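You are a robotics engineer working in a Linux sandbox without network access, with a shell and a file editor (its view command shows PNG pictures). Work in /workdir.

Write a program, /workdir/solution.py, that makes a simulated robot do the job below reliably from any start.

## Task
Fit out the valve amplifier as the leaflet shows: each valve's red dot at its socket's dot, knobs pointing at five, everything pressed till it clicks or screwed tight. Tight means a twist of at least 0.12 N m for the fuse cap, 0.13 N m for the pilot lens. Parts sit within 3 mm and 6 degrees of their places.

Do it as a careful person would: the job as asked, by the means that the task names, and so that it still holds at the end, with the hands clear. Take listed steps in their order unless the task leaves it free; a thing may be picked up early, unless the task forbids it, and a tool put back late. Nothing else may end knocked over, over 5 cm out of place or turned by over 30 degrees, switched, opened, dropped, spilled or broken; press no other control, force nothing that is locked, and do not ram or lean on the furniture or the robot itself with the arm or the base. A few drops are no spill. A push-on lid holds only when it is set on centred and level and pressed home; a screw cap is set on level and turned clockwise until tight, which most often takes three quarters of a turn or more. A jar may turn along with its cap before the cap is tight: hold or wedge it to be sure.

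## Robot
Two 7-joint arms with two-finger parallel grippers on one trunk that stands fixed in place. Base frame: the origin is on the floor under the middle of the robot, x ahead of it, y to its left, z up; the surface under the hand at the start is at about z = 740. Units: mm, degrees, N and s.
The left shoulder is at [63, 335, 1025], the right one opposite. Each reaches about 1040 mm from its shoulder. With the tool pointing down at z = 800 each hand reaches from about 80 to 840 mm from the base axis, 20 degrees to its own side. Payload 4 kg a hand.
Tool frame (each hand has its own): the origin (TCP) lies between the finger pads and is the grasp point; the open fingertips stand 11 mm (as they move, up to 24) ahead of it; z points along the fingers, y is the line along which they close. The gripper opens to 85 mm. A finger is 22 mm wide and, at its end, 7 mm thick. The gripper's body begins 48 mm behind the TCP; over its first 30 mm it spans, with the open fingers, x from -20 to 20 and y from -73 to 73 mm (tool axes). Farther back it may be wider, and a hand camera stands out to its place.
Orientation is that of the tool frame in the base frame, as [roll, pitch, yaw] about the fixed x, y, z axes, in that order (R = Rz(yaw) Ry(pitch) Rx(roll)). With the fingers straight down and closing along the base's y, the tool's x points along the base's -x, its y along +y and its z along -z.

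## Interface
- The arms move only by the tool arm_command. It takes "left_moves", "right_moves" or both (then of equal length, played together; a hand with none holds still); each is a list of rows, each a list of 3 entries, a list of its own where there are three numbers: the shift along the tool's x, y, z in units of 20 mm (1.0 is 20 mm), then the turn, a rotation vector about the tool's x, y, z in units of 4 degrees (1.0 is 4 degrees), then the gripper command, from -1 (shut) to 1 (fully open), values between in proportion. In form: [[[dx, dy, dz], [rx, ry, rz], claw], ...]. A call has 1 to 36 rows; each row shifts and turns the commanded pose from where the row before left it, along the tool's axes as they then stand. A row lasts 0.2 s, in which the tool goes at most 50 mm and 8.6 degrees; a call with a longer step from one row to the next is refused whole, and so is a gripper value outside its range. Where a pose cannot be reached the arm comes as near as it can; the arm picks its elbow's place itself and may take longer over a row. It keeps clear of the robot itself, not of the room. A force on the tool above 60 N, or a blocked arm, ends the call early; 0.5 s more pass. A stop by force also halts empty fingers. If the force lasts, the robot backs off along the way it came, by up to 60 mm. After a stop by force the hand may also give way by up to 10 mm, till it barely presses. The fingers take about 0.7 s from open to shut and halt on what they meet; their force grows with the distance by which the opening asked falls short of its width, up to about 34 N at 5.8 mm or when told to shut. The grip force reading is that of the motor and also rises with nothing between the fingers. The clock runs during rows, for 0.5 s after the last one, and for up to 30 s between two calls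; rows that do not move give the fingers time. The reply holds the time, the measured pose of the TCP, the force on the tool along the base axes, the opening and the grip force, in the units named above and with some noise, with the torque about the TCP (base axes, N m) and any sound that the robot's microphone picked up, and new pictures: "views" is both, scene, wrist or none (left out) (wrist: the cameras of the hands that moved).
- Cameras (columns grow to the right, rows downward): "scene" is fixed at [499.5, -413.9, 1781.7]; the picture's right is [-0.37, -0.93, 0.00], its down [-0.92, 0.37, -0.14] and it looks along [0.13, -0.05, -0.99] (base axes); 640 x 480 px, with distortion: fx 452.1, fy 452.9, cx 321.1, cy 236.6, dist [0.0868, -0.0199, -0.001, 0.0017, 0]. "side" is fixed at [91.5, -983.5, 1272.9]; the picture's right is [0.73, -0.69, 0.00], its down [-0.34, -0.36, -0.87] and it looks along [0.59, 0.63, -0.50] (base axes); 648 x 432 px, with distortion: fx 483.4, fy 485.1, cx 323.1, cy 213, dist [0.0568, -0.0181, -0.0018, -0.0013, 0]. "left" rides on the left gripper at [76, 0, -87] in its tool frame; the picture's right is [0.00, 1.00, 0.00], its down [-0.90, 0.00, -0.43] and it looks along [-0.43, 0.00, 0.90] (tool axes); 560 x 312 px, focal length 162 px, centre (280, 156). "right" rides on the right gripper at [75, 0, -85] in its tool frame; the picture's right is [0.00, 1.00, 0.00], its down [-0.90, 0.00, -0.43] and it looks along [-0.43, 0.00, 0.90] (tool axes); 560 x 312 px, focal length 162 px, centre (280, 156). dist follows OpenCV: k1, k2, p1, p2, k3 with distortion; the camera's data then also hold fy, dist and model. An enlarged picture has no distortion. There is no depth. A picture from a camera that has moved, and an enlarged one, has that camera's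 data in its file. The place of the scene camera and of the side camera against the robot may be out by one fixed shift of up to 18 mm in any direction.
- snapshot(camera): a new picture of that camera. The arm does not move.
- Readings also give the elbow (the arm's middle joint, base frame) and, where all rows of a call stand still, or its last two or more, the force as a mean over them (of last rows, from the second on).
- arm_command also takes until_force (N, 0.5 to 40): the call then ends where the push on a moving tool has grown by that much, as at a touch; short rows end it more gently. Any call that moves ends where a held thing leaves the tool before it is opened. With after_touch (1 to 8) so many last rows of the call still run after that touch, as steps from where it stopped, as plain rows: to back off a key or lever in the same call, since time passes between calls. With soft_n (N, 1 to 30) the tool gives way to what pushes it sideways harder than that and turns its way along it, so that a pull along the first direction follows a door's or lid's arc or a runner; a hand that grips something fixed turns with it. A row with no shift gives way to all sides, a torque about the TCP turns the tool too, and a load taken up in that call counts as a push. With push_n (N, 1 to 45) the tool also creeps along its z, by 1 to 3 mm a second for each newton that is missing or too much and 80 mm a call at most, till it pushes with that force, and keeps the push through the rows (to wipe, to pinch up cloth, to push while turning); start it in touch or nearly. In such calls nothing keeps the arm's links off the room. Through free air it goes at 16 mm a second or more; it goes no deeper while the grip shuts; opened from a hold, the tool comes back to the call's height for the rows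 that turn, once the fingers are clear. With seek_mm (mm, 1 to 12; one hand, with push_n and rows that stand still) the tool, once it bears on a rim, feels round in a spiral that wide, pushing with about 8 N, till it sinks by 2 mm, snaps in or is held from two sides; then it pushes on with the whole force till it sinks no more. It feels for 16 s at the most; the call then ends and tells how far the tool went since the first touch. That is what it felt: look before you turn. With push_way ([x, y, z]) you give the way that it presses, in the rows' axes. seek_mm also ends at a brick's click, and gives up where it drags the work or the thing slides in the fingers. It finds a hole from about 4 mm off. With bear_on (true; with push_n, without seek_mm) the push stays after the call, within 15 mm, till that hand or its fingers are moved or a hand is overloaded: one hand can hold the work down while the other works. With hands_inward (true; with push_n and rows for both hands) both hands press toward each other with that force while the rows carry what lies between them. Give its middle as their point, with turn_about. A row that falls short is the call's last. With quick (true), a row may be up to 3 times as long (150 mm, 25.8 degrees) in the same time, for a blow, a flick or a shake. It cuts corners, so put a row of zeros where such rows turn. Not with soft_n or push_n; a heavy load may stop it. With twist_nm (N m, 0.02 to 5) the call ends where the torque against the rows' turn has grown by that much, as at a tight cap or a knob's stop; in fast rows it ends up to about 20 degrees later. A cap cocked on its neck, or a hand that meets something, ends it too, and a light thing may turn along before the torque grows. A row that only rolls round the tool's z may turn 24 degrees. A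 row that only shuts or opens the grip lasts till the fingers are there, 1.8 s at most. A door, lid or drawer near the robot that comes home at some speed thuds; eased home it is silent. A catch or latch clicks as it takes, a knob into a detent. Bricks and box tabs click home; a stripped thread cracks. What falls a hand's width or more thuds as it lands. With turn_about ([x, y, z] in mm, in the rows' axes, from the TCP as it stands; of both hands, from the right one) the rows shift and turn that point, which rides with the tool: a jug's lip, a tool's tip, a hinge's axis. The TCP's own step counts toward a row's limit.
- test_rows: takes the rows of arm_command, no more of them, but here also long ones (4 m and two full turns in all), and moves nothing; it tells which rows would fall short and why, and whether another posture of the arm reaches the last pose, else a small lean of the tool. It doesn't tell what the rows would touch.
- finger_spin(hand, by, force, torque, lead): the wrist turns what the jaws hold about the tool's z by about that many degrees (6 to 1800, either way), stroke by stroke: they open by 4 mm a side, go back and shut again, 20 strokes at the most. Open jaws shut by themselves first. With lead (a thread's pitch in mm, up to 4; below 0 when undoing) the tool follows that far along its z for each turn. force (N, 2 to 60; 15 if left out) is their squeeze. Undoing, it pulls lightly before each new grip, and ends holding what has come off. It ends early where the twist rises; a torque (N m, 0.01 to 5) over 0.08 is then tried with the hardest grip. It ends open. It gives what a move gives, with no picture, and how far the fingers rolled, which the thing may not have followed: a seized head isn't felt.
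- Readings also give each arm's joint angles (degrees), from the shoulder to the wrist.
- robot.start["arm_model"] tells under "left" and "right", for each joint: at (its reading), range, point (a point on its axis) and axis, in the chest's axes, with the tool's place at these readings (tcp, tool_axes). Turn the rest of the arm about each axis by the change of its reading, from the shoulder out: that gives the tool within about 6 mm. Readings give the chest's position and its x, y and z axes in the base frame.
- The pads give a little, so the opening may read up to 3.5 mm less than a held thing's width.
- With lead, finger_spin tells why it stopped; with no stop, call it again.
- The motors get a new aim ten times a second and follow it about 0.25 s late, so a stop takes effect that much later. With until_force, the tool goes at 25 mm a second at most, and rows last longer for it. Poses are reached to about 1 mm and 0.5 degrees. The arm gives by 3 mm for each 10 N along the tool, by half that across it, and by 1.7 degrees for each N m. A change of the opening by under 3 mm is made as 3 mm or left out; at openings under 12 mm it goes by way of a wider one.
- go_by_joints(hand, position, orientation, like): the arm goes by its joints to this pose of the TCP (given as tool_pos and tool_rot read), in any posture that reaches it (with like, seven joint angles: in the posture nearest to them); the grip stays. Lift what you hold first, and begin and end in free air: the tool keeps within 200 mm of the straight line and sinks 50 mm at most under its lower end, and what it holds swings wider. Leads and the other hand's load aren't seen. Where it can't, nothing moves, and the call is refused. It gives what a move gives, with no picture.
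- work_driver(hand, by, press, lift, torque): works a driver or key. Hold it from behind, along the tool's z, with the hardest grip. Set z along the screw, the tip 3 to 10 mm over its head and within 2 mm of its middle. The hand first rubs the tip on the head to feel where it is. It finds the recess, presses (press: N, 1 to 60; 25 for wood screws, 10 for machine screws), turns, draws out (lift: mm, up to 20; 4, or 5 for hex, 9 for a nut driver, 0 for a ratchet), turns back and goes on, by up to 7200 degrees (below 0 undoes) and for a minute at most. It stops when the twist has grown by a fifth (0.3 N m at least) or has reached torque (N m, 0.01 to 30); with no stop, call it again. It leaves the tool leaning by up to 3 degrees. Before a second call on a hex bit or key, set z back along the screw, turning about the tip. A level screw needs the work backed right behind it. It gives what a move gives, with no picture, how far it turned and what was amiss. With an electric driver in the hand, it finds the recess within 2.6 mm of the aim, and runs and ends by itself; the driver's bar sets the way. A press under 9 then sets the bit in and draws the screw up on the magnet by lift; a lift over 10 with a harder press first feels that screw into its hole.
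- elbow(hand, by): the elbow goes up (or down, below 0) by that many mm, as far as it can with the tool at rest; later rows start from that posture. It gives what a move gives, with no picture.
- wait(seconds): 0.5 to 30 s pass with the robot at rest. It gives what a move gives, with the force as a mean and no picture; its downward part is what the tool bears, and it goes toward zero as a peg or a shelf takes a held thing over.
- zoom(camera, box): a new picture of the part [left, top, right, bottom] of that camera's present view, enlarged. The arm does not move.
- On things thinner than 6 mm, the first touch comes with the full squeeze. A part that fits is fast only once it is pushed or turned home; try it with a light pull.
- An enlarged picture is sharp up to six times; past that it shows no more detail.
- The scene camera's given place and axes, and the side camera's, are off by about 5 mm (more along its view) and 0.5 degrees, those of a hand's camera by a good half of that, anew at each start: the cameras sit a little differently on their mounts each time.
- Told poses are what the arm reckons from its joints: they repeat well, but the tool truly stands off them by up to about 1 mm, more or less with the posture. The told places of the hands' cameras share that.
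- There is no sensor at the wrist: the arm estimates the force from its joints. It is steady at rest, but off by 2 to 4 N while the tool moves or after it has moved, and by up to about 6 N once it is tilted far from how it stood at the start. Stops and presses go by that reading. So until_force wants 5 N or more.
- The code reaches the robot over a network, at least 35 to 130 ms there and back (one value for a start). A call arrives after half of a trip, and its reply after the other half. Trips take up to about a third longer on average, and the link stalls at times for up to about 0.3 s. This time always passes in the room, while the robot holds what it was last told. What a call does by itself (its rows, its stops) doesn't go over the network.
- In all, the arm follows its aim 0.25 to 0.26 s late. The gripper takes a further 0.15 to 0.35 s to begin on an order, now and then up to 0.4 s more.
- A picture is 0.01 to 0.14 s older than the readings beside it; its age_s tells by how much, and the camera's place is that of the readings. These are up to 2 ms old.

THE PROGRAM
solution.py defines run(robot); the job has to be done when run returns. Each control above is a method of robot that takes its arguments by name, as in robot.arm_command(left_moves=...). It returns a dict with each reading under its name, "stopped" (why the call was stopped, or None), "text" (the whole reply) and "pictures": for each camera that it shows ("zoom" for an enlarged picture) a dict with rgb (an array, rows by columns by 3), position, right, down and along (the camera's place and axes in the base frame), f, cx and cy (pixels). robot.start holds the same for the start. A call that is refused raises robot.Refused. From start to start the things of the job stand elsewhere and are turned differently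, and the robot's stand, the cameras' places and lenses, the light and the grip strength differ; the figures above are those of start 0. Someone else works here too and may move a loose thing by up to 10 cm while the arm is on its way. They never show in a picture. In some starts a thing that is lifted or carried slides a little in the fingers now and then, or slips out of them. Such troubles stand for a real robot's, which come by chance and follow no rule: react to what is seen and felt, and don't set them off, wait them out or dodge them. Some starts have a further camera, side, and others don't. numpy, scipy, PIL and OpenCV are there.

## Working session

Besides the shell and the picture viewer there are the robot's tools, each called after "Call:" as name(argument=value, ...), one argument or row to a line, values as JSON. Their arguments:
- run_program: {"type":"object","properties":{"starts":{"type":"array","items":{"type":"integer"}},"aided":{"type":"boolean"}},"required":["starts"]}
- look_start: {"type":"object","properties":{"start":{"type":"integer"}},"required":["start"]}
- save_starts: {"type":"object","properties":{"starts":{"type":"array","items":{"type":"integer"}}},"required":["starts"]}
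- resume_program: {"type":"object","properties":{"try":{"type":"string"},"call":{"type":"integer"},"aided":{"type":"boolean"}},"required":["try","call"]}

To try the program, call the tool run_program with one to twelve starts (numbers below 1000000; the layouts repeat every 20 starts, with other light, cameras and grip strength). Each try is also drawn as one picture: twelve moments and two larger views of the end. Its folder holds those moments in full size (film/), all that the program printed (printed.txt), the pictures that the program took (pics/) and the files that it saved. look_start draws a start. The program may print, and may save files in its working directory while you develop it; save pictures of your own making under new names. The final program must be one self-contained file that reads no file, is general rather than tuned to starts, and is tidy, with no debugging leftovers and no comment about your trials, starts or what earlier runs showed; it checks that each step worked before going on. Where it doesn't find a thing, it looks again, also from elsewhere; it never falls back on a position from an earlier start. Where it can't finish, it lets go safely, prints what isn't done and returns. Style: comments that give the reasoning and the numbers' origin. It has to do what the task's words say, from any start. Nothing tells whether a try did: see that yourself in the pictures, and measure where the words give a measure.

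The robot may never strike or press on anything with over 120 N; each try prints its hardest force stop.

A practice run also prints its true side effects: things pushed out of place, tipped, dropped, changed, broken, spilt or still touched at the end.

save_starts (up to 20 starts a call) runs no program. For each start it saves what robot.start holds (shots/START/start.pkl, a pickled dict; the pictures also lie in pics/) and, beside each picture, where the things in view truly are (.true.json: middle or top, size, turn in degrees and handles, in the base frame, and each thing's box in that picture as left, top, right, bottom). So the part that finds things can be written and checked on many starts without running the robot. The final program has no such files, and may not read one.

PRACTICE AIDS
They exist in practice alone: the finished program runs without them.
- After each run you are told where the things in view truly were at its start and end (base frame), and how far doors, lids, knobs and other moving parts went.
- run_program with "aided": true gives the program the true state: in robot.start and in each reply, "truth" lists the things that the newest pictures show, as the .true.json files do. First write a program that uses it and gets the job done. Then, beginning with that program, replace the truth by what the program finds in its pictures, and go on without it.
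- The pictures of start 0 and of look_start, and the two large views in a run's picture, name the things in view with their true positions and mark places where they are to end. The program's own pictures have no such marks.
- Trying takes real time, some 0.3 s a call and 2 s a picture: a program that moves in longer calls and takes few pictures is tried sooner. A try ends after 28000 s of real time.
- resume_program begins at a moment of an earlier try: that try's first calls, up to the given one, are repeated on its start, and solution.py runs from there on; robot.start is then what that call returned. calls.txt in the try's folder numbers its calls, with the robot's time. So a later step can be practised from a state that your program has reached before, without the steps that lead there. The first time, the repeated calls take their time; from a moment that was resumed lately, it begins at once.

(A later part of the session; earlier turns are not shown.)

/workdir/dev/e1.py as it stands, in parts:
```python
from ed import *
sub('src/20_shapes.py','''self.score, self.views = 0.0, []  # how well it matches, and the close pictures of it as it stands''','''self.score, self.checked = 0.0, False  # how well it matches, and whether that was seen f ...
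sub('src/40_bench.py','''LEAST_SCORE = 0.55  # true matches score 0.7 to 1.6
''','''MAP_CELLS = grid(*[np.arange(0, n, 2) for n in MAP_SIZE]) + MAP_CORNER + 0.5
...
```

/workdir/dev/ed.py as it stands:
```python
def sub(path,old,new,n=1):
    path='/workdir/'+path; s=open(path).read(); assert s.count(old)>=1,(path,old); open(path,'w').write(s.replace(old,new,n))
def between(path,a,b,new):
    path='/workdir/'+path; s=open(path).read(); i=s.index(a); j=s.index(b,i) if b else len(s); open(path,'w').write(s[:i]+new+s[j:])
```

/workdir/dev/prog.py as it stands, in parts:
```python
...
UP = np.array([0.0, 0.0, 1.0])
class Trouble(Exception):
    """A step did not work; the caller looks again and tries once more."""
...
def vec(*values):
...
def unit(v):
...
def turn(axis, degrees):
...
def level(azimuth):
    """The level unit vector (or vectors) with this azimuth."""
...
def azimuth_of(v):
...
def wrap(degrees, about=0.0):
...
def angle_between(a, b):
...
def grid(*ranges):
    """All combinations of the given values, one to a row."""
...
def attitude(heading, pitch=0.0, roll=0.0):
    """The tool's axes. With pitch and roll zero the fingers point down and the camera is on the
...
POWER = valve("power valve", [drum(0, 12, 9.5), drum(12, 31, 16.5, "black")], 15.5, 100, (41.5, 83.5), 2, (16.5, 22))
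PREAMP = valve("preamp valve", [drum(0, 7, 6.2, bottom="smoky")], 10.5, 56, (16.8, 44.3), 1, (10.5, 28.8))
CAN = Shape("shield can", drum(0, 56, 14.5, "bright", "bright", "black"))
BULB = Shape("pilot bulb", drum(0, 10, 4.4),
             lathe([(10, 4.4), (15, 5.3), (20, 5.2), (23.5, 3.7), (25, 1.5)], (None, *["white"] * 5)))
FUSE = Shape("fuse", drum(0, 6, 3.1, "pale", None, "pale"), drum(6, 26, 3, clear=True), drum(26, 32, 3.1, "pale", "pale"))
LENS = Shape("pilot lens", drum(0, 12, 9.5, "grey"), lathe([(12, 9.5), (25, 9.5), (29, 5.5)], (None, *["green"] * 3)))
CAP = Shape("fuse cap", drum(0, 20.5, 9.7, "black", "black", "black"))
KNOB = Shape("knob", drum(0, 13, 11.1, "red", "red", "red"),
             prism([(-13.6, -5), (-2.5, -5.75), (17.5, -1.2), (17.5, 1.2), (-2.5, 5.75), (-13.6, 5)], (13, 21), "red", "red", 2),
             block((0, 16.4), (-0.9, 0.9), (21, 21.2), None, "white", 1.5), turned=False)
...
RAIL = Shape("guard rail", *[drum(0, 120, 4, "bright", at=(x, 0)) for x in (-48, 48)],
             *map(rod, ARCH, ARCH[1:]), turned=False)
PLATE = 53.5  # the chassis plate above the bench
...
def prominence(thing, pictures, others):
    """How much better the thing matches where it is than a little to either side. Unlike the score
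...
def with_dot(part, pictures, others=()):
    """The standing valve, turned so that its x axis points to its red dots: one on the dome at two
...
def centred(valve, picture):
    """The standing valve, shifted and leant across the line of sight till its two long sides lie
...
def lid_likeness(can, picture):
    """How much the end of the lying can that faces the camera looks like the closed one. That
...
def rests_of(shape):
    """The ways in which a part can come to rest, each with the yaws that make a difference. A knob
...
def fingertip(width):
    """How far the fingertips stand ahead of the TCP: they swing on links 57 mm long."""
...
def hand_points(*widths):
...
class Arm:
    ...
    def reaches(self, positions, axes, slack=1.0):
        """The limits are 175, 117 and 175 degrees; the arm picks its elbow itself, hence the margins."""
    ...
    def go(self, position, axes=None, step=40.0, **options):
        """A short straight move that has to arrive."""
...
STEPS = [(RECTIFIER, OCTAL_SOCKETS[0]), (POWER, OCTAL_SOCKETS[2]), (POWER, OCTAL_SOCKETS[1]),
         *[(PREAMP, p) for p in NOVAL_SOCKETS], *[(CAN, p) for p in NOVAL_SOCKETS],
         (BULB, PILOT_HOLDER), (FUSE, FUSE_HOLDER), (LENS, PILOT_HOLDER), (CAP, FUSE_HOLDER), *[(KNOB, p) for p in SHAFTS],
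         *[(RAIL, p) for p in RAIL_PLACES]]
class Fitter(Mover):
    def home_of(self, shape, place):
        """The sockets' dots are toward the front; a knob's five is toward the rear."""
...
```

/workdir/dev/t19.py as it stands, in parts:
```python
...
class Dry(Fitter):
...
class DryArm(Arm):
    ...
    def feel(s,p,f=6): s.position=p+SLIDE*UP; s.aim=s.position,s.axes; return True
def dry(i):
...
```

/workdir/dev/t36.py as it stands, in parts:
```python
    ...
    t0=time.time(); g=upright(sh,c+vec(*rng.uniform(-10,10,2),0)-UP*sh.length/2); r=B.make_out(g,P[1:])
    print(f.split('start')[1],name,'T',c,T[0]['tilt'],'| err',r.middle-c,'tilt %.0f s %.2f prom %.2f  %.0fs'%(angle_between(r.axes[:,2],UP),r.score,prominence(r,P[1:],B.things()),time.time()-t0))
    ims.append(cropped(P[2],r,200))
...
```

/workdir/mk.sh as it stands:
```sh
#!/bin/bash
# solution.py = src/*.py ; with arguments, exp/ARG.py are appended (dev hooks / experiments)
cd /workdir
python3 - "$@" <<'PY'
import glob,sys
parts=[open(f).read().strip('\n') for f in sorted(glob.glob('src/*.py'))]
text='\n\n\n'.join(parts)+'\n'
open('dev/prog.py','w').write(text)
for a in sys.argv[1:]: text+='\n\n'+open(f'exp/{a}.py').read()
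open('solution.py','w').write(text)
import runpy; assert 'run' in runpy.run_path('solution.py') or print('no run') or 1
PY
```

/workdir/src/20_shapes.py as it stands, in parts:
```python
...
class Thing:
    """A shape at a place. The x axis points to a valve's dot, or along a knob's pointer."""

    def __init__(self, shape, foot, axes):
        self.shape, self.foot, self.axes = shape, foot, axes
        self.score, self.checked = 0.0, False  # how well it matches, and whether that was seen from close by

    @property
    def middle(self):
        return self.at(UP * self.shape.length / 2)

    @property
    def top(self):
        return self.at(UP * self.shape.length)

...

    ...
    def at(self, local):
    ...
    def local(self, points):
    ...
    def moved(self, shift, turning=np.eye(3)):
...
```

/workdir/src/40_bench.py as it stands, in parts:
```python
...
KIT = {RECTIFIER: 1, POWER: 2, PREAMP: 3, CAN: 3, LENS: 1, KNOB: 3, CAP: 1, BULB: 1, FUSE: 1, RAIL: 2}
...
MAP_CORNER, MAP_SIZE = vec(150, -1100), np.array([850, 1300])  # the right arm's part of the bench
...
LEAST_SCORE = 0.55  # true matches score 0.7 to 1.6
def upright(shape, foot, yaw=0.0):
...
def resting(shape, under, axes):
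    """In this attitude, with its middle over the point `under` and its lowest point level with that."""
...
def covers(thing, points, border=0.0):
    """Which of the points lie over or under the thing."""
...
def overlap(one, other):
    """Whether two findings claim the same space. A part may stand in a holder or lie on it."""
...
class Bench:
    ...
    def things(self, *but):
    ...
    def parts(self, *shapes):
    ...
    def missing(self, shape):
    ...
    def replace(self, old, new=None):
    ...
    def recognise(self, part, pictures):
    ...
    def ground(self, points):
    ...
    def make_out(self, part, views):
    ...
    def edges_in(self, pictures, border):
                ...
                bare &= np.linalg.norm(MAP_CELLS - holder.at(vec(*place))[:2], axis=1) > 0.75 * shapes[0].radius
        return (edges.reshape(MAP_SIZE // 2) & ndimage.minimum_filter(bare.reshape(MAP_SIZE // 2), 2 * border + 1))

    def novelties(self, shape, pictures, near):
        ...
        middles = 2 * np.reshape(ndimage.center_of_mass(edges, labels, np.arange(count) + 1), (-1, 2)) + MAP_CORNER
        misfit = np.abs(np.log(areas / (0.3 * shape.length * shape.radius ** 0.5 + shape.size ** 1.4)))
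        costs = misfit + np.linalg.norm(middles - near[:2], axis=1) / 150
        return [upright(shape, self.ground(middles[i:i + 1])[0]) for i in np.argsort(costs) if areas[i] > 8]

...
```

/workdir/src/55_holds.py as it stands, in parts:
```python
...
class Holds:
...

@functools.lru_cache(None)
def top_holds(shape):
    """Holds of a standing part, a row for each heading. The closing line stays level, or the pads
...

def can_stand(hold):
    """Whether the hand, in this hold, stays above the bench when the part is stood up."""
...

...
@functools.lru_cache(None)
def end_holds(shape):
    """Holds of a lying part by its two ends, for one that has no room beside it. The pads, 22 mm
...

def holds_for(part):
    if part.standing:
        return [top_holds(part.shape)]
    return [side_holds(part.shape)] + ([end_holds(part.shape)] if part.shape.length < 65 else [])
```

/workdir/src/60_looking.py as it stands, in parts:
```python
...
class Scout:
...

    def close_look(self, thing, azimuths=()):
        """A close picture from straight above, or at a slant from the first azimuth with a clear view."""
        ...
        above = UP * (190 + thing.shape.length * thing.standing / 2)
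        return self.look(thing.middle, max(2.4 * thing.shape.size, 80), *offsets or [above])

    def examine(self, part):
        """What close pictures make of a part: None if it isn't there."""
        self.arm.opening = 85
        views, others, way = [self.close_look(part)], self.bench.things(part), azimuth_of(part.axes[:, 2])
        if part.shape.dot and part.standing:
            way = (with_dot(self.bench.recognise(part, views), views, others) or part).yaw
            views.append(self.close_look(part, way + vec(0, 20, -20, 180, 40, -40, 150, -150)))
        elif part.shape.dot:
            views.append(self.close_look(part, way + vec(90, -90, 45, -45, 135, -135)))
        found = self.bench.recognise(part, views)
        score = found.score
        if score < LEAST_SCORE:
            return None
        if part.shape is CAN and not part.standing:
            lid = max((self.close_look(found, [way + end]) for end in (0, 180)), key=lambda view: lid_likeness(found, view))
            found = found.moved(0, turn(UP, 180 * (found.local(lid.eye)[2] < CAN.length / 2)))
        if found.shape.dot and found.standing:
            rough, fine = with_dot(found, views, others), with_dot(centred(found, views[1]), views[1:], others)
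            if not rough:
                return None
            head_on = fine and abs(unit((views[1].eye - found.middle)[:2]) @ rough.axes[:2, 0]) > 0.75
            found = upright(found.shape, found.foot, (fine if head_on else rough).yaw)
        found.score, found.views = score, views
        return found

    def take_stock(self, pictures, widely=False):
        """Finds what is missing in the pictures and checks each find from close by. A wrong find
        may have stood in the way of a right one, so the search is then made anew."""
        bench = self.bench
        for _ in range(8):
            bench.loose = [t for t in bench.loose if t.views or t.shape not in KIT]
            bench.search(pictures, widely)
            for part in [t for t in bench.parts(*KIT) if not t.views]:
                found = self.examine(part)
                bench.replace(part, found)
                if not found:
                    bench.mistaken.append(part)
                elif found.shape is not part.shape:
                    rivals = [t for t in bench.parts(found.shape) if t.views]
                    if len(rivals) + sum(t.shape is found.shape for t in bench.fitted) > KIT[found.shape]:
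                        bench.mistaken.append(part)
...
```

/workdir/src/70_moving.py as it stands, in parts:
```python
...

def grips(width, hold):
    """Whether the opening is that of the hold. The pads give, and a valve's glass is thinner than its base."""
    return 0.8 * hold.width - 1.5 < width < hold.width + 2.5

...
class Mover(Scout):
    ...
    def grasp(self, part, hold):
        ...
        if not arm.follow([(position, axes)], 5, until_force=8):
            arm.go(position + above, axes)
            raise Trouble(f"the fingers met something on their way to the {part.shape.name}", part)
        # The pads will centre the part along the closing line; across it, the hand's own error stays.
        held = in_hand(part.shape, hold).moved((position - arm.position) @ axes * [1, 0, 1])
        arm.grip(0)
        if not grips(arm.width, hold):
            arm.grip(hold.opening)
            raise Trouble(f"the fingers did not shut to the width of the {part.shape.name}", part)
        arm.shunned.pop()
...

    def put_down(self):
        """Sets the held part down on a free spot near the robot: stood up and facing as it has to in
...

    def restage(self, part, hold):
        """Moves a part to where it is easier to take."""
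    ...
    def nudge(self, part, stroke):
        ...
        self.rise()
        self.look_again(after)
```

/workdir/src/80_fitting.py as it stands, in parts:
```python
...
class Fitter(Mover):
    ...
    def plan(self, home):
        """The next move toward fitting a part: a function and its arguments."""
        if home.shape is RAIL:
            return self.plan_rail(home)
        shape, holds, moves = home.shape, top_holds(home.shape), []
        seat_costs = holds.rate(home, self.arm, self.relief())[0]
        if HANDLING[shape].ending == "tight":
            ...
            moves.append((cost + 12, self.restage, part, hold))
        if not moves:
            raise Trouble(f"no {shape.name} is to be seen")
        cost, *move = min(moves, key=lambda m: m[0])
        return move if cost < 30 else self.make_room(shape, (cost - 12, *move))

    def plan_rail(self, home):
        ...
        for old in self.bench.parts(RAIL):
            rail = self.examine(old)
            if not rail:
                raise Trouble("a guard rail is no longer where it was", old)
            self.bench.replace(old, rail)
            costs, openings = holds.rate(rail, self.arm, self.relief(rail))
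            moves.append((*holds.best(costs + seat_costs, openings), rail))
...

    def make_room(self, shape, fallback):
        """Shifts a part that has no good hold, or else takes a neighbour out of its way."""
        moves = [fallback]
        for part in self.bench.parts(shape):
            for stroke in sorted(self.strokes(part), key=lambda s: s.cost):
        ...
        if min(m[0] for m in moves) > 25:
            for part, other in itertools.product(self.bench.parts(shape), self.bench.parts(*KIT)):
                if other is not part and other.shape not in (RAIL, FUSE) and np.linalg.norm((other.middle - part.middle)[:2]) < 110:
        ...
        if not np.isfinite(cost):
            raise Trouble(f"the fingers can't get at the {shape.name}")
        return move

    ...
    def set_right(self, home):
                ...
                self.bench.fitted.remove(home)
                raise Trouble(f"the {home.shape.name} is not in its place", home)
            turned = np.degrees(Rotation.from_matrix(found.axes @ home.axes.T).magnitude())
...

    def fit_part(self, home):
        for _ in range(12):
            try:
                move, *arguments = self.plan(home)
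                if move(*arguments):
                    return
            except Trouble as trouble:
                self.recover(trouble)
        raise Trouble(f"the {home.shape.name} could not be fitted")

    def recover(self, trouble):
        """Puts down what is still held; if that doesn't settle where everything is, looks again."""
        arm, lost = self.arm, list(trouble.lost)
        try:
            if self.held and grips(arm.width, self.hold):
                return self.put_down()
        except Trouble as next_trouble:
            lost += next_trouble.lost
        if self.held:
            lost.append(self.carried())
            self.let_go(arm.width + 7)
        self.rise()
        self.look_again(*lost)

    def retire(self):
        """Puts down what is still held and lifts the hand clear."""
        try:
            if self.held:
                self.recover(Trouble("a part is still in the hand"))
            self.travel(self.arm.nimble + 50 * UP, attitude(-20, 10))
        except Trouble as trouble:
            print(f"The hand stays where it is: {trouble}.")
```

```bash
cd /workdir/dev; cat > e2.py <<'E'
from ed import *
sub('src/40_bench.py','''        misfit = np.abs(np.log(areas / (0.3 * shape.length * shape.radius ** 0.5 + shape.size ** 1.4)))
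        costs = misfit + np.linalg.norm(middles - near[:2], axis=1) / 150
''','''        costs = np.abs(np.log(areas / shape.size ** 1.5)) + np.linalg.norm(middles - near[:2], axis=1) / 150
''')
sub('src/40_bench.py','''        return (edges.reshape(MAP_SIZE // 2) & ndimage.minimum_filter(bare.reshape(MAP_SIZE // 2), 2 * border + 1))''','''        return edges.reshape(MAP_SIZE // 2) & ndimage.minimum_filter(bare.reshape(MAP_SIZE // 2), 2 * border + 1)''')
sub('src/20_shapes.py','''    @property
    def yaw(self):''','''    @property
    def inverted(self):
        return self.axes[2, 2] < -0.7

    @property
    def yaw(self):''')
sub('src/20_shapes.py','''whether that was seen from close by
''','''whether that was seen from close by
        self.upset = False  # it has fallen or been knocked, and may rest any way up
''')
sub('src/60_looking.py','''    def close_look(self, thing, azimuths=()):''','''    def close_look(self, thing, azimuths=(), border=0):''')
sub('src/60_looking.py','''max(2.4 * thing.shape.size, 80), *offsets''','''max(2.4 * thing.shape.size + border, 80), *offsets''')
between('src/60_looking.py','''    def examine(self, part):''',None,'''    def examine(self, part):
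        """What close pictures make of a part: None if it isn't there."""
        self.arm.opening = 85
        found = self.study(part) if part.upset else self.measure(part)
        if found and found.shape is CAN and abs(found.axes[2, 2]) < 0.3:
            way, score = azimuth_of(found.axes[:, 2]), found.score
            lid = max((self.close_look(found, [way + end]) for end in (0, 180)), key=lambda view: lid_likeness(found, view))
            found = found.moved(0, turn(np.cross(level(way + 90), found.axes[:, 2]), 180 * (found.local(lid.eye)[2] < CAN.length / 2)))
            found.score = score
        if found:
            found.checked, found.upset = True, part.upset and not found.standing
        return found

    def measure(self, part):
        """The place of a part that stands or lies about where it is thought to, and a standing valve's turn."""
        views, others, way = [self.close_look(part)], self.bench.things(part), azimuth_of(part.axes[:, 2])
        if part.shape.dot and part.standing:
            way = (with_dot(self.bench.recognise(part, views), views, others) or part).yaw
            views.append(self.close_look(part, way + vec(0, 20, -20, 180, 40, -40, 150, -150)))
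        elif part.shape.dot:
            views.append(self.close_look(part, way + vec(90, -90, 45, -45, 135, -135)))
        found = self.bench.recognise(part, views)
        score = found.score
        if score < LEAST_SCORE:
            return None
        if found.shape.dot and found.standing:
            rough, fine = with_dot(found, views, others), with_dot(centred(found, views[1]), views[1:], others)
            if not rough:
                return None
            head_on = fine and abs(unit((views[1].eye - found.middle)[:2]) @ rough.axes[:2, 0]) > 0.75
            found = upright(found.shape, found.foot, (fine if head_on else rough).yaw)
        found.score = score
        return found

    def study(self, part):
        """The pose of an upset part, from above and from three sides. Its score is its prominence."""
        bench = self.bench
        views = [self.close_look(part, ways, 60) for ways in [(), *(way + vec(0, 25, -25, 50, -50) for way in (180, 60, -60))]]
        found = bench.make_out(part, views)
        if part.standing or part.shape.turned and not part.inverted:
            plain = bench.recognise(part, views)  # it may be in a holder's hole, too
            found = plain if not found or plain.score > found.score - 0.05 else found
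        if not found or found.score < LEAST_SCORE - 0.1:
            return None
        found.score = prominence(found, views, bench.things(part, bench.ledge))
        return found if found.score > 0.25 else None

    def verify(self, part):
        """Lists what close pictures make of the part in its stead, and returns that."""
        found = self.examine(part)
        self.bench.replace(part, found)
        return self.verify(found) if found and part.upset and found.shape.dot and found.standing else found

    def take_stock(self, pictures, widely=False, upset=False):
        """Finds what is missing in the pictures and checks each find from close by. A wrong find
        may have stood in the way of a right one, so the search is then made anew."""
        bench = self.bench
        for _ in range(8):
            bench.loose = [t for t in bench.loose if t.checked or t.shape not in KIT]
            bench.search(pictures, widely)
            for part in [t for t in bench.parts(*KIT) if not t.checked]:
                part.upset = upset
                found = self.verify(part)
                if not found:
                    bench.mistaken.append(part)
                elif found.shape is not part.shape:
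                    rivals = [t for t in bench.parts(found.shape) if t.checked]
                    if len(rivals) + sum(t.shape is found.shape for t in bench.fitted) > KIT[found.shape]:
                        bench.mistaken.append(part)
                        bench.replace(min(rivals, key=lambda t: t.score))
                if not found or found.shape is not part.shape:
                    break
            else:
                break
        bench.loose, bench.mistaken = [t for t in bench.loose if t.checked or t.shape not in KIT], []
        bench.map_clutter(pictures)

    def find_fallen(self, shape, pictures, near):
        """Looks for a missing part wherever something new has appeared, and lists the best match."""
        best = None
        for guess in self.bench.novelties(shape, pictures, near)[:4]:
            guess.upset = True
            found = self.examine(guess)
            if found and found.shape is shape and not any(overlap(found, t) for t in self.bench.parts(*KIT)):
                best = max(best or found, found, key=lambda t: t.score)
                if best.score > 0.6:
                    break
        if best:
            self.bench.loose.append(best)
            if shape.dot and best.standing:
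                self.verify(best)
            self.bench.map_clutter(pictures)

    def look_again(self, *lost):
        """Brings the knowledge of the bench up to date after something has moved: first round the
        lost things, then everywhere, then everywhere from other places."""
        bench, upset = self.bench, any(thing.upset for thing in lost)
        self.arm.opening = 85
        for shift, widely in ((None, False), (0, False), (-60, True))[not lost:]:
            pictures = [self.look(bench.ground(thing.middle[None])[0], 300, 330 * UP) for thing in lost]
            pictures += self.sweep(shift) if shift is not None else []
            for thing in [*lost, *bench.gone(pictures)]:
                bench.replace(thing)
            self.take_stock(pictures, widely, upset or widely)
            for shape in KIT:
                for _ in range(bench.missing(shape) * (upset or shift is not None)):
                    self.find_fallen(shape, pictures, pictures[0].eye if lost else bench.chassis.foot)
            if not any(bench.missing(shape) > 0 for shape in KIT):
                return
''')
# holds
between('src/55_holds.py','''def can_stand(hold):''','''@functools.lru_cache(None)
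def end_holds''','''def sets_down(shape, hold, down):
    """Whether the hand, in this hold, stays above the bench when the part's direction `down` points down."""
    under = 0 if down[2] < -0.7 else shape.length if down[2] > 0.7 else shape.hull[:, 1].max()
    lowest = hold.position @ down + (hand_points(hold.width, hold.width + 20) @ (hold.axes.T @ down)).max()
    return lowest < under - 1.5 and abs(hold.axes[:, 1] @ down) < 0.1


def underside(hold):
    """The direction across the part that points down when it is laid down from this hold."""
    return unit(hold.axes[:, 2] * [1, 1, 0])


@functools.lru_cache(None)
def side_holds(shape, down):
    """Holds across a part that lies with its azimuth `down` toward the bench, or stands on its head
    (None). Pitch counts from its top. Those that let it be stood up at once cost least, then those
    that let it be laid down. A knob may be caught by its skirt or by its pointer."""
    width, length = 31 if shape is KNOB else round(2 * shape.radius, 1), shape.length
    spins, pitches = (range(0, 360, 20), (126, 135, 145, 160, 180)) if down is None else (down + vec(0, 15, -15, 30, -30), (45, 54, 62, 70, 80, 90, 105, 120, 135))
    spin, flip, pitch, share, past = grid(spins, (0, 180), pitches, (0.3, 0.42, 0.55, 0.68, 0.8), (8, 5, 2.5, 0.5, -2, -4.5, -7, -9.5)[:8 if length < 35 else 4]).T
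    axes = attitude(spin + flip, np.where(flip, -pitch, pitch))
    # Only a corner of the pads, 22 mm wide, reaches round a thin part. They cover its axis between these two marks.
    sine, cosine, lean = np.sin(np.radians(pitch)) + 1e-9, np.abs(np.cos(np.radians(pitch))) + 1e-9, np.where(pitch < 90, 1, -1)
    near, far, deep = np.maximum(-past / cosine, -11 / sine), np.minimum(11 / sine, 16), past * sine + 11 * cosine
    heights = share * length - lean * (near + far) / 2
    beyond = np.where(pitch < 90, length - heights, heights) * cosine + shape.radius * sine + past - fingertip(width)  # toward the palm
    on_skirt = share * length - (far - near) / 2 < (9 if shape is KNOB else length)
    fits = (deep > 0.4) & (beyond < 44) & on_skirt
    costs = np.abs(pitch - 65) / 20 + 6 * np.abs(share - 0.55) + np.minimum(np.exp(1 - past / 2.5), 2.5) + 1 / np.maximum(deep, 0.4)
    costs += 0 if down is None else np.abs(spin - down) / 15
    holds = Holds(width, axes[fits], np.outer(heights[fits], UP), past[fits], costs[fits])
    for i, hold in enumerate(Hold(*pose, width, 0) for pose in zip(holds.positions, holds.axes)):
        holds.costs[i] += 0 if sets_down(shape, hold, -UP) else 6 if sets_down(shape, hold, underside(hold)) else 12
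    return holds


''')
between('src/55_holds.py','''def end_holds''','''@functools.lru_cache(None)
def rail_holds''','''def end_holds(shape, down):
    """Holds of a lying part by its two ends, for one that has no room beside it. The pads, 22 mm
    wide, may be off its middle."""
    flip, lean, off, past = grid((1, -1), (0, 10, -10, 20, -20, 32, -32, 45, -45), (0, 3, -3, 6, -6), (6, 3, 0.8)).T
    closing, way = np.outer(flip, UP), level(down + lean)
    points = level(down + lean + 90) * off[:, None] + UP * shape.length / 2
    return Holds(shape.length, np.stack([np.cross(closing, way), closing, way], -1), points, past, 7 + np.abs(lean) / 20 + np.abs(off) / 3 + 3 / past)


''')
between('src/55_holds.py','''def holds_for(part):''',None,'''def holds_for(part):
    if part.standing:
        return [top_holds(part.shape)]
    if part.inverted:
        return [side_holds(part.shape, None)]
    down = round(azimuth_of(-part.axes[2]))
    return [side_holds(part.shape, down)] + ([end_holds(part.shape, down)] if part.shape.length < 65 else [])
''')
sub('src/70_moving.py','return 0.8 * hold.width - 1.5','return 0.7 * hold.width - 1.5')
sub('src/70_moving.py',"The pads give, and a valve's glass is thinner than its base.","The pads give, and a part is not as thick everywhere.")
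sub('src/70_moving.py','''            arm.go(position + above, axes)
            raise Trouble(f"the fingers met something on their way to the {part.shape.name}", part)
''','''            arm.go(position + above, axes)
            raise Trouble(f"the fingers met something on their way to the {part.shape.name}", upset(part))
        if part.shape.radius < 6 and not part.standing:
            # There is no height to spare beside so thin a part: the fingers shut just clear of the bench.
            arm.feel(position - 5 * UP, 5)
            arm.go(arm.position + UP * (0.6 + 0.3 * max(arm.force[2], 0)), axes, 3)
''')
sub('src/70_moving.py','''the width of the {part.shape.name}", part)''','''the width of the {part.shape.name}", upset(part))''')
sub('src/70_moving.py','''def grips(''','''def upset(part):
    part.upset = True
    return part


def grips(''')
between('src/70_moving.py','''    def put_down(self):''','''    def restage(''','''    def ways_down(self):
        """The attitudes in which the held part can be put down, and their costs. Best is stood up and
        facing as it has to in the end, then lying across the arm's line, then as it was taken."""
        shape, hold, taken, yaws = self.held.shape, self.hold, self.taken, np.arange(0, 360, 15.0)
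        ways = [(taken.axes, 8)] if not taken.standing else []
        if taken.standing or sets_down(shape, hold, -UP):
            ways.append((np.eye(3), np.abs(wrap(yaws - 180 * bool(shape.dot))) / 40 * bool(taken.standing and (shape.dot or not shape.turned))))
        if not taken.standing and sets_down(shape, hold, underside(hold)):
            ways.append((turn([0, 1, 0], 90 + shape.droop) @ turn(UP, -azimuth_of(underside(hold))), 4))
        attitudes = np.array([turn(UP, yaw) @ axes for axes, _ in ways for yaw in yaws])
        across = np.abs(np.abs(wrap(azimuth_of(attitudes[:, :, 2].T) + 30)) - 105) / 30 * (np.abs(attitudes[:, 2, 2]) < 0.7)
        return attitudes, np.concatenate([cost + 0 * yaws for _, cost in ways]) + across

    def put_down(self):
        """Sets the held part down on a free spot near the robot."""
        arm, bench, shape, relief = self.arm, self.bench, self.held.shape, self.relief()
        attitudes, costs = self.ways_down()
        spots = bench.chassis.at(np.insert(grid(np.arange(-420, -110, 25), np.arange(-480, 230, 25)), 2, -PLATE, 1))
        reach = shape.radius + 28 if attitudes[costs.argmin(), 2, 2] > 0.7 else shape.size + 25
        disc = np.concatenate([level(np.arange(0, 360, 15)) * r for r in np.arange(0, reach, 10)])
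        spots = spots[relief.under(spots[:, None] + disc, 10).max(1) < bench.level + 1]
        # The arm is at its most nimble about 450 mm from the shoulder.
        spots = spots[np.argsort(np.linalg.norm(spots[:, :2] - arm.shoulder[:2] - (390, -230), axis=1))]
        feet = np.array([resting(shape, 0 * UP, axes).foot for axes in attitudes])
        best = np.inf, None, None
        for spot in spots[::3][:25]:
            positions, axes = tool_for(self.held, spot + feet, attitudes)
            # The bench itself is found by touch, so 2 mm of its margin are waived.
            found, openings = rate_poses(positions + 2 * UP, axes, self.hold.width, arm, relief)
            found[~arm.reaches(positions + 150 * UP, axes, 0.5)] = np.inf  # the way there leads over the other parts
            i = np.argmin(found + costs)
            best = min(best, (found[i] + costs[i], Thing(shape, spot + feet[i], attitudes[i]), openings[i]), key=lambda b: b[0])
            if best[0] < costs.min() + 4.5:
                break
        cost, part, opening = best
        if not np.isfinite(cost):
            raise Trouble(f"there is no room to put the {shape.name} down")
        position, axes = tool_for(self.held, part.foot, part.axes)
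        self.travel(position + SLIDE * UP, axes)
        if not arm.feel(position - SLIDE * UP, 5) or not grips(arm.width, self.hold):
            raise Trouble(f"the {shape.name} did not come down on the bench")
        part.upset = self.taken.upset
        bench.loose.append(part)
        self.let_go(opening)
        if not self.verify(part):
            raise Trouble(f"the {shape.name} did not stay where it was put", upset(part))

''')
sub('src/70_moving.py','''        self.look_again(after)''','''        after.upset = part.upset
        self.look_again(after)''')
# planner
between('src/80_fitting.py','''        if home.shape is RAIL:
            return self.plan_rail(home)''','''        seat_costs = holds''','''        strays = [part for part in self.bench.parts(*KIT) if covers(self.bench.chassis, part.middle[None])[0]]
        if strays:
            cost, hold = self.easiest_hold(strays[0], self.relief(strays[0]))
            return self.make_room(strays[:1], (cost, self.restage, strays[0], hold))
        if not self.bench.parts(home.shape):
            raise Trouble(f"no {home.shape.name} is to be seen")
        if home.shape is RAIL:
            return self.plan_rail(home)
        shape, holds, moves = home.shape, top_holds(home.shape), []
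''')
sub('src/80_fitting.py','''        if not moves:
            raise Trouble(f"no {shape.name} is to be seen")
''','')
sub('src/80_fitting.py','self.make_room(shape, (cost - 12, *move))','self.make_room(self.bench.parts(shape), (cost - 12, *move))')
sub('src/80_fitting.py','''            rail = self.examine(old)
            if not rail:
                raise Trouble("a guard rail is no longer where it was", old)
            self.bench.replace(old, rail)
''','''            rail = self.verify(old)
            if not rail:
                raise Trouble("a guard rail is no longer where it was", old)
''')
sub('src/80_fitting.py','''    def make_room(self, shape, fallback):
        """Shifts a part that has no good hold, or else takes a neighbour out of its way."""
        moves = [fallback]
        for part in self.bench.parts(shape):''','''    def make_room(self, parts, fallback):
        """Shifts one of the parts, if none has a good hold, or else takes a neighbour out of its way."""
        moves = [fallback]
        for part in parts if fallback[0] > 18 else []:''')
sub('src/80_fitting.py','itertools.product(self.bench.parts(shape), self.bench.parts(*KIT))','itertools.product(parts, self.bench.parts(*KIT))')
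sub('src/80_fitting.py','''can't get at the {shape.name}")
        return move''','''can't get at the {parts[0].shape.name}")
        return move''')
sub('src/80_fitting.py','is not in its place", home)','is not in its place", upset(home.moved(0)))')
between('src/80_fitting.py','''    def fit_part(self, home):''','''    def retire(''','''    def fit_part(self, home):
        trouble, searches = None, 0
        for _ in range(16):
            try:
                if trouble:
                    searches += not self.held and not self.bench.parts(home.shape)
                    self.recover(trouble)
                trouble = None
                move, *arguments = self.plan(home)
                if move(*arguments):
                    return
            except Trouble as new_trouble:
                trouble = new_trouble
                if searches > 3 and not self.bench.parts(home.shape):
                    raise
        raise trouble or Trouble(f"the {home.shape.name} can't be brought into a hold that fits it")

    def recover(self, trouble):
        """Puts down what is still held; if that doesn't settle where everything is, looks again."""
        arm, lost = self.arm, list(trouble.lost)
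        try:
            if self.held and grips(arm.width, self.hold):
                return self.put_down()
        except Trouble as next_trouble:
            lost += next_trouble.lost
        if self.held:
            lost.append(upset(self.carried()))
            self.let_go(arm.width + 7)
        self.rise()
        self.look_again(*lost)

''')
E
python3 e2.py; cd ..; ./mk.sh dev job; cat dev/t19.py; grep -n "views" dev/kit.py exp/*.py | head
```

```text
from kit import *
# dry run of the planner with the real travel / look
class Dry(Fitter):
    note=''
    def look_again(s,*a): pass
    def approach(s,part,p,a,o): s.rise(); s.arm.grip(o); s.travel(p,a)
    def grasp(s,part,hold):
        s.arm.next_width=hold.width; Fitter.grasp(s,part,hold)
    def let_go(s,o): s.note+=' A%s o%.0f'%(angles_of(s.arm.aim[1]).round(),o); Fitter.let_go(s,o)
    def examine(s,p):
        s.arm.opening=85; s.close_look(p); way=azimuth_of(p.axes[:,2])
        s.note+=' at%s'%p.middle[:2].round()
        if not p.standing:
            if p.shape.dot: s.close_look(p,way+vec(90,-90,45,-45,135,-135))
            if p.shape is CAN:
                for e in (0,180):
                    s.close_look(p,[way+e]); eye=s.arm.aim[0]+s.arm.aim[1]@s.arm.eye; c=unit(eye-p.middle)@level(way+e)
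                    if c<0.45: print('   steep lid view',p.middle,c)
            return lying(p.shape,vec(*p.middle[:2],s.bench.level),azimuth_of(p.axes[:,2]))
        if p.shape.dot:
            p=p.moved(0,turn(UP,np.random.uniform(0,360))) if s.was_lying else p
            s.close_look(p,p.yaw+vec(0,20,-20,180,40,-40,150,-150))
        return p
    def insert(s,p,a,h): s.arm.go(p,a)
    def set_right(s,h):
        s.arm.opening=85; s.close_look(h)
        if h.shape.dot: s.close_look(h,h.yaw+vec(0,15,-15))
    def nudge(s,part,st): s.travel(st.start+31*UP,st.axes); s.bench.replace(part,st.after); shove(s.bench,part,st); s.note+=' c%.1f %s %s rolled=%s'%(st[0],st[4].round(),angles_of(st[3]).round(),st[5])
def shove(B,part,st):
    d=st.after.middle-part.middle; L=np.linalg.norm(d); u=d/L
    for o in B.parts(*KIT):
        v=o.middle-part.middle
        if o is not st.after and not o.standing and np.linalg.norm(v-u*(v@u))<18 and 0<v@u<L+56: B.replace(o,o.moved(u*(L+56-v@u)))
class DryArm(Arm):
    next_width=0
    def follow(s,poses,step=40,**o):
        s.aim=poses[-1]; s.position,s.axes=s.aim; s.width=s.opening or s.next_width; return True
    def grip(s,o): s.opening=o; s.width=o or s.next_width
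    def picture(s,*a): return None
    def feel(s,p,f=6): s.position=p+SLIDE*UP; s.aim=s.position,s.axes; return True
def dry(i):
    J=Dry(FakeRobot(i)); J.bench=bench(i); J.arm.__class__=DryArm; J.was_lying=False
    B=J.bench
    if not B.parts(RAIL):
        for st in B.parts(STAND): B.loose+=[upright(RAIL,st.at(vec(x,0,4)),st.yaw+90) for x in (-24,24)]
    if B.missing(RECTIFIER)<0:
        r=[t for t in B.parts(RECTIFIER) if t.standing][0]; r.shape=POWER
    return J
if __name__=='__main__':
  V='-v' in sys.argv; Q='-q' in sys.argv
  for i in [int(a) for a in sys.argv[1:] if a[0]!='-']:
    J=dry(i); t0=time.time(); n=0; print('== layout',i,{k.name:J.bench.missing(k) for k in {**HOLDERS,**KIT} if J.bench.missing(k)})
    for p in [] if Q else J.bench.parts(*KIT):
        try: J.examine(p)
        except Trouble as e: print('  LOOKFAIL',p.shape.name,p.middle,e)
    for shape,place in STEPS[:6]+STEPS[-2:] if Q else STEPS:
        home=J.home_of(shape,place)
        for k in range(6):
            J.note=''
            try: move,*args=J.plan(home); J.was_lying=not args[0].standing; r=move(*args); n+=1
            except Trouble as e: print('  FAIL',shape.name,e,[p.middle.round() for p in J.bench.parts(shape)]); J.held=None; break
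            if V or move.__name__=='nudge' or args[0].shape is not shape or k>2 or 'via' in J.note: print('  ',move.__name__,args[0].shape.name,args[0].middle[:2].round(),'S' if args[0].standing else 'L',J.note,flush=True)
            if r: break
    print('   moves',n,'%.0fs'%(time.time()-t0),flush=True)
exp/dev.py:44:                opts={a:b for a,b in k.items() if a not in('right_moves','left_moves','views','push_way','like')}
exp/dev.py:77:    robot.arm_command(left_moves=[[list(map(float,R.T@(vec(380,480,1080)-s['left_tool_pos'])/16/20)),[0,0,0],1]]*16,views='none')
exp/drop.py:25:            save((name,T,pics,[t for t in J.bench.things() if t.shape.name!='blob' and (setattr(t,'views',[1] if t.views else []) or 1)]),'drop_%d.pkl'%DEV.calls)
exp/dropper.py:13:            arm.read(s.robot.arm_command(right_moves=r,views='none')); arm.aim=arm.position,arm.axes
exp/e13.py:6:    robot.arm_command(left_moves=[[list(map(float,R.T@(vec(380,480,1080)-s['left_tool_pos'])/16/20)),[0,0,0],1]]*16,views='none')
exp/e14.py:6:    robot.arm_command(left_moves=[[list(map(float,R.T@(vec(380,480,1080)-s['left_tool_pos'])/16/20)),[0,0,0],1]]*16,views='none')
exp/lib.py:40:        kw.setdefault('views','none')
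```

```bash
cd /workdir/dev; (timeout 560 python3 t19.py -q 0 1 2 3 4 5 6 7 8 9 > /tmp/a.txt 2>&1 &) ; timeout 560 python3 t19.py -q 10 11 12 13 14 15 16 17 18 19 > /tmp/b.txt 2>&1; sleep 15; cat /tmp/a.txt /tmp/b.txt | cut -c1-170 | paste -sd' ' | sed 's/== /\n/g'
```

```text
layout 0 {}    moves 10 61s 
layout 1 {'power valve': 1}   FAIL power valve no power valve is to be seen []    nudge preamp valve [ 709. -248.] L  c7.2 [  6. 124.   0.] [177. -12.  24.] rolled=False    moves 11 40s 
layout 2 {}    moves 15 93s 
layout 3 {}    moves 12 64s 
layout 4 {}    nudge preamp valve [ 746. -219.] L  c7.6 [  0. 124.   0.] [180. -12.  24.] rolled=False    nudge preamp valve [ 626. -296.] L  c1.4 [34.  0.  0.] [0. 0. 0.] rolled=False    install preamp valve [ 445. -570.] S  A[-22.   8.  -0.] o41    moves 16 98s 
layout 5 {}    moves 11 73s 
layout 6 {}    moves 12 78s 
layout 10 {}    moves 11 67s 
layout 11 {}    nudge preamp valve [ 494. -159.] L  c1.4 [ 7. 33.  0.] [79.  0. -0.] rolled=False    install preamp valve [ 495. -544.] S  A[-157.   -8.   -0.] o41    moves 13 70s 
layout 12 {}    nudge preamp valve [ 679. -249.] L  c6.1 [ 9. 33.  0.] [ 74. -12. -12.] rolled=False    install preamp valve [ 445. -545.] S  A[-22.   8.  -0.] o41    moves 13 71s 
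layout 13 {}    nudge rectifier valve [ 687. -109.] L  c1.1 [21. -1. -0.] [88.  0.  0.] rolled=True    nudge rectifier valve [ 698. -109.] L  c1.1 [31. -1. -0.] [-2.  0.  0.] rolled=True    install rectifier valve [ 420. -595.] S  A[-22.  12.  -0.] o49    nudge preamp valve [ 749. -242.] L  c4.8 [ -0. -34.   0.] [180. -12.  24.] rolled=False   FAIL preamp valve the fingers can't get at the preamp valve [array([ 749., -272.,  754.])]    moves 14 92s 
layout 14 {}    nudge preamp valve [ 597. -290.] L  c1.2 [ -4. -21.  -0.] [-12.   0.   0.] rolled=True    moves 12 56s 
layout 15 {}    moves 12 82s 
layout 16 {}    nudge preamp valve [ 704. -284.] L  c2.2 [-34.   0.   0.] [ 90. -12.   0.] rolled=False    install preamp valve [ 445. -569.] S  A[22.  8.  0.] o41    moves 15 94s
```

```bash
cd /workdir/dev; cat > t39.py <<'E'
from t19 import *
# dry run: parts in every rest, on the bench or the plate
rng=np.random.default_rng(int(sys.argv[1])); where=sys.argv[2]
Dry.examine=lambda s,p:p
for shape in [POWER,PREAMP,CAN,KNOB,LENS,CAP,BULB,FUSE]:
  for k,att in enumerate(rests_of(shape)[1 if where=='b' else 0:]):
    J=dry(0); B=J.bench; n=[s for s,_ in STEPS].index(shape)
    for s,p in STEPS[:n]: B.fitted.append(J.home_of(s,p)); B.replace(B.parts(s)[0])
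    for p in B.parts(shape): B.replace(p)
    R=J.relief()
    for _ in range(3000):
        xy=B.chassis.at(vec(rng.uniform(-330,-100) if where=='b' else rng.uniform(-90,20),rng.uniform(-170,170),0))
        p=resting(shape,B.ground(xy[None])[0],att[rng.integers(len(att))]); h=p.at(shape.hull)
        if (R.under(h,1)<h[:,2]+1).all() and (B.ground(h)[:,2]==B.ground(xy[None])[0,2]).mean()>.8: break
    else: print(shape.name,k,'no place'); continue
    p.upset=True; B.loose.append(p); home=J.home_of(*STEPS[n]); out=[]; t0=time.time()
    for i in range(6):
        try:
            move,*a=J.plan(home); h=a[1]; r=move(*a); q=(B.parts(shape)+[None])[-1]
            out.append(move.__name__[:4]+('' if a[0].shape is shape else '*')+('(p%.0f)'%angle_between(-h.axes[:,2],UP) if isinstance(h,Hold) else '')+('' if r else '->%.0f'%angle_between(q.axes[:,2],UP)))
        except Trouble as e: out.append('FAIL '+str(e)); break
        if r: break
    print(shape.name,'tilt %.0f'%angle_between(p.axes[:,2],UP),B.chassis.local(p.middle)[:2].round(),*out,'%.0fs'%(time.time()-t0),flush=True)
E
(timeout 560 python3 t39.py 0 p > /tmp/a.txt 2>&1 &) ; timeout 560 python3 t39.py 0 b > /tmp/b.txt 2>&1; sleep 100; cat /tmp/b.txt; echo; cat /tmp/a.txt
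```

```text
Traceback (most recent call last):
  File "/workdir/dev/t39.py", line 20, in <module>
    out.append(move.__name__[:4]+('' if a[0].shape is shape else '*')+('(p%.0f)'%angle_between(-h.axes[:,2],UP) if isinstance(h,Hold) else '')+('' if r else '->%.0f'%angle_between(q.axes[:,2],UP)))
                                                                                                                                                                                    ^^^^^^
AttributeError: 'NoneType' object has no attribute 'axes'

Traceback (most recent call last):
  File "/workdir/dev/t39.py", line 19, in <module>
    move,*a=J.plan(home); h=a[1]; r=move(*a); q=(B.parts(shape)+[None])[-1]
                                    ~~~~^^^^
  File "/workdir/dev/prog.py", line 1583, in restage
    self.put_down()
    ~~~~~~~~~~~~~^^
  File "/workdir/dev/prog.py", line 1577, in put_down
    if not self.verify(part):
           ~~~~~~~~~~~^^^^^^
  File "/workdir/dev/prog.py", line 1385, in verify
    return self.verify(found) if found and part.upset and found.shape.dot and found.standing else found
           ~~~~~~~~~~~^^^^^^^
  File "/workdir/dev/prog.py", line 1385, in verify
    return self.verify(found) if found and part.upset and found.shape.dot and found.standing else found
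           ~~~~~~~~~~~^^^^^^^
  File "/workdir/dev/prog.py", line 1385, in verify
    return self.verify(found) if found and part.upset and found.shape.dot and found.standing else found
           ~~~~~~~~~~~^^^^^^^
  File "/workdir/dev/prog.py", line 1383, in verify
    found = self.examine(part)
RecursionError: maximum recursion depth exceeded
```

```bash
cd /workdir/dev; python3 - <<'E'
from ed import *
sub('dev/t39.py','(B.parts(shape)+[None])[-1]','([None]+B.parts(shape))[-1]')
sub('dev/t39.py','Dry.examine=lambda s,p:p','''def ex(s,p):
    q=p.moved(0); q.upset=p.upset and not p.standing; return q
Dry.examine=ex''')
E
(timeout 570 python3 t39.py 0 p > /tmp/a.txt 2>&1 &) ; timeout 570 python3 t39.py 0 b > /tmp/b.txt 2>&1; cat /tmp/b.txt; echo; cat /tmp/a.txt
```

```text
power valve tilt 180 [-183.  -78.] rest(p126)->92 rest(p62)->0 inst(p16) 12s
power valve tilt 92 [-321. -164.] rest(p62)->0 inst(p16) 21s
preamp valve tilt 180 [-120.   36.] rest(p180)->180 rest(p126)->91 rest(p70)->0 inst(p0) 26s
preamp valve tilt 91 [-133. -159.] rest(p105)->91 rest(p70)->0 inst(p0) 28s
shield can tilt 180 [-162. -110.] rest(p126)->90 rest(p62)->0 inst(p0) 46s
shield can tilt 90 [-131.   14.] rest(p70)->0 inst(p0) 20s
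knob tilt 180 [-233. -160.] rest(p180)->180 rest(p180)->180 rest(p180)->180 rest(p180)->180 rest(p180)->180 rest(p180)->180 41s
knob tilt 77 [-301.   58.] rest(p70)->0 inst(p0) 9s
knob tilt 90 [-188.  -40.] rest(p70)->0 rest(p0)->0 inst(p0) 6s
knob tilt 90 [-180.   64.] rest(p70)->0 inst(p0) 4s
knob tilt 90 [-241. -124.] rest(p70)->0 inst(p0) 8s
knob tilt 90 [-209.  -65.] rest(p70)->0 inst(p0) 2s
pilot lens tilt 180 [-218.  132.] rest(p180)->180 rest(p180)->180 rest(p180)->180 rest(p180)->180 rest(p180)->180 rest(p180)->180 204s
pilot lens tilt 90 [-115.  -48.] nudg->90 rest(p90)->90 rest(p70)->0 inst(p0) 22s
fuse cap tilt 180 [-256.   32.] rest(p180)->180 rest(p180)->180 rest(p180)->180 rest(p180)->180 rest(p180)->180 rest(p180)->180 30s
fuse cap tilt 90 [-125.  -93.] rest(p90)->90 rest(p62)->0 inst(p0) 2s
pilot bulb tilt 180 [-311.  113.] rest(p145)->90 rest(p54)->0 inst(p0) 3s
pilot bulb tilt 90 [-149.  -89.] rest(p45)->0 inst(p0) 2s
fuse tilt 90 [-128. -150.] rest(p62)->0 inst(p0) 1s

power valve tilt 0 [ -1. 140.] rest(p0)->0 inst(p16) 7s
power valve tilt 180 [-30. 148.] rest(p126)->92 rest(p62)->0 inst(p16) 17s
power valve tilt 92 [-15.  51.] rest(p90)->0 inst(p16) 18s
preamp valve tilt 0 [-75.  75.] rest(p0)->0 inst(p0) 16s
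preamp valve tilt 180 [-32. -65.] rest(p126)->91 rest(p70)->0 inst(p0) 17s
preamp valve tilt 91 [-37. 132.] rest(p80)->0 inst(p0) 23s
shield can tilt 0 [ -21. -141.] rest(p8)->0 inst(p0) 9s
shield can tilt 180 [-64. 128.] rest(p126)->90 rest(p62)->0 inst(p0) 35s
shield can tilt 90 [ -65. -152.] rest(p70)->0 inst(p0) 13s
knob tilt 0 [ -50. -134.] rest(p0)->0 inst(p0) 3s
knob tilt 180 [-21. 145.] rest(p180)->180 rest(p180)->180 rest(p180)->180 rest(p180)->180 rest(p180)->180 rest(p180)->180 31s
knob tilt 77 [15. -0.] FAIL the fingers can't get at the knob 0s
knob tilt 90 [-43.  41.] rest(p90)->90 rest(p70)->0 rest(p0)->0 inst(p0) 5s
knob tilt 90 [-9. 72.] rest(p105)->90 rest(p70)->0 inst(p0) 5s
knob tilt 90 [-77.  78.] rest(p90)->90 rest(p70)->0 inst(p0) 16s
knob tilt 90 [ 12. 159.] rest(p105)->90 rest(p70)->0 inst(p0) 10s
pilot lens tilt 0 [  5. 164.] rest(p0)->0 inst(p0) 10s
pilot lens tilt 180 [  15. -119.] nudg->180 rest(p126)->90 rest(p70)->0 inst(p0) 34s
pilot lens tilt 90 [ -2. 144.] rest(p90)->90 rest(p70)->0 inst(p0) 14s
fuse cap tilt 0 [-61.  13.] rest(p34)->0 inst(p0) 2s
fuse cap tilt 180 [-41. 147.] rest(p180)->180 rest(p180)->180 rest(p180)->180 rest(p180)->180 rest(p180)->180 rest(p180)->180 85s
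fuse cap tilt 90 [-86.  79.] rest(p90)->90 rest(p62)->0 inst(p0) 3s
pilot bulb tilt 0 [-87.  75.] rest(p0)->0 inst(p0) 5s
pilot bulb tilt 180 [-88.  88.] rest(p180)->180 rest(p180)->180 rest(p180)->180 rest(p180)->180 rest(p180)->180 rest(p180)->180 85s
pilot bulb tilt 90 [-34. 146.] rest(p70)->0 inst(p0) 4s
fuse tilt 0 [-83. 116.] rest(p0)->0 inst(p0) 3s
fuse tilt 90 [-83. -53.] rest(p62)->0 inst(p0) 2s
```

```bash
cd /workdir/dev; python3 - <<'E'
from ed import *
sub('src/55_holds.py','return unit(hold.axes[:, 2] * [1, 1, 0])','return level(azimuth_of(hold.axes[:, 2]))')
sub('dev/t39.py','for shape in [POWER,PREAMP,CAN,KNOB,LENS,CAP,BULB,FUSE]:','for shape in [POWER,PREAMP,CAN,KNOB,LENS,CAP,BULB,FUSE][int(sys.argv[3]):]:')
sub('dev/t39.py',"else 0:]):","else 0:][:int(sys.argv[4])]):")
E
cd ..; ./mk.sh dev job; cd dev; (timeout 570 python3 t39.py 1 b 3 1 > /tmp/a.txt 2>&1 &) ; timeout 570 python3 t39.py 0 b 3 1 > /tmp/b.txt 2>&1; sleep 5; cat /tmp/b.txt; echo; cat /tmp/a.txt; cat ../lg.sh ../sl.sh
```

```text
knob tilt 180 [-183.  -78.] rest(p160)->90 rest(p70)->0 inst(p0) 22s
pilot lens tilt 180 [-326.  107.] rest(p160)->90 rest(p70)->0 inst(p0) 7s
fuse cap tilt 180 [-120.   36.] rest(p145)->90 rest(p62)->0 inst(p0) 26s
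pilot bulb tilt 180 [-162.   15.] rest(p145)->90 rest(p54)->0 inst(p0) 25s
fuse tilt 90 [-115.  107.] nudg->90 rest(p90)->90 rest(p45)->0 inst(p0) 9s

knob tilt 180 [-212.  153.] rest(p160)->90 rest(p70)->0 inst(p0) 22s
pilot lens tilt 180 [-112.  -64.] nudg->180 rest(p145)->90 rest(p70)->0 inst(p0) 11s
fuse cap tilt 180 [-233.  111.] rest(p160)->90 rest(p62)->0 inst(p0) 24s
pilot bulb tilt 180 [-236.   17.] rest(p145)->90 rest(p54)->0 inst(p0) 30s
fuse tilt 90 [-324.   86.] rest(p45)->0 inst(p0) 2s
#!/bin/bash
# lg.sh RUNPREFIX [from] [n] ; G=extra grep -v pattern ; P=only lines matching
for r in runs/$1*; do echo "== $r"; sed -n '/STOCK/,$p' $r/log.txt | grep -v '8} .*\[\]$\|> inspect\|DONE\|> exam\|> approach\|> grasp\|> put_down\|< install'"${G:+\\|$G}" | grep "${P:-.}" | sed "s/stopped in row [0-9]* (right hand): the force on the tool changed by as much as was asked[^']*/TOUCH/; s/stopped in row 10 (right hand): it sank[^']*/SANK/; s/the right tool went since the first touch:/went/; s/ valve//g; s/Hold(.*//; s/ s0.00//g; s/arm_co //; s/array//g; s/'//g; s/  */ /g; s/\[ /[/g; s/ \]/]/g; s/^ *[0-9]* //" | cut -c1-${W:-200} | tail -n +${2:-1} | head -${3:-80}; done
sl () 
{ 
    awk -v a=$2 -v b=$3 '$2>=a && $2<=b' runs/$1/log.txt | grep -v '> exam\|> grasp\|> inspect\|> put_down' | sed "s/stopped in row [0-9]* (right hand): the force on the tool changed by as much as was asked[^']*/TOUCH/; s/stopped in row 10 (right hand): it sank[^']*/SANK/; s/the right tool went since the first touch:/went/; s/ valve//g; s/ s0.00//g; s/arm_co //; s/array//g; s/'//g; s/  */ /g; s/\[ /[/g; s/ \]/]/g; s/^ *[0-9]* //" | cut -c1-${W:-190}
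}
sl "$@"
```

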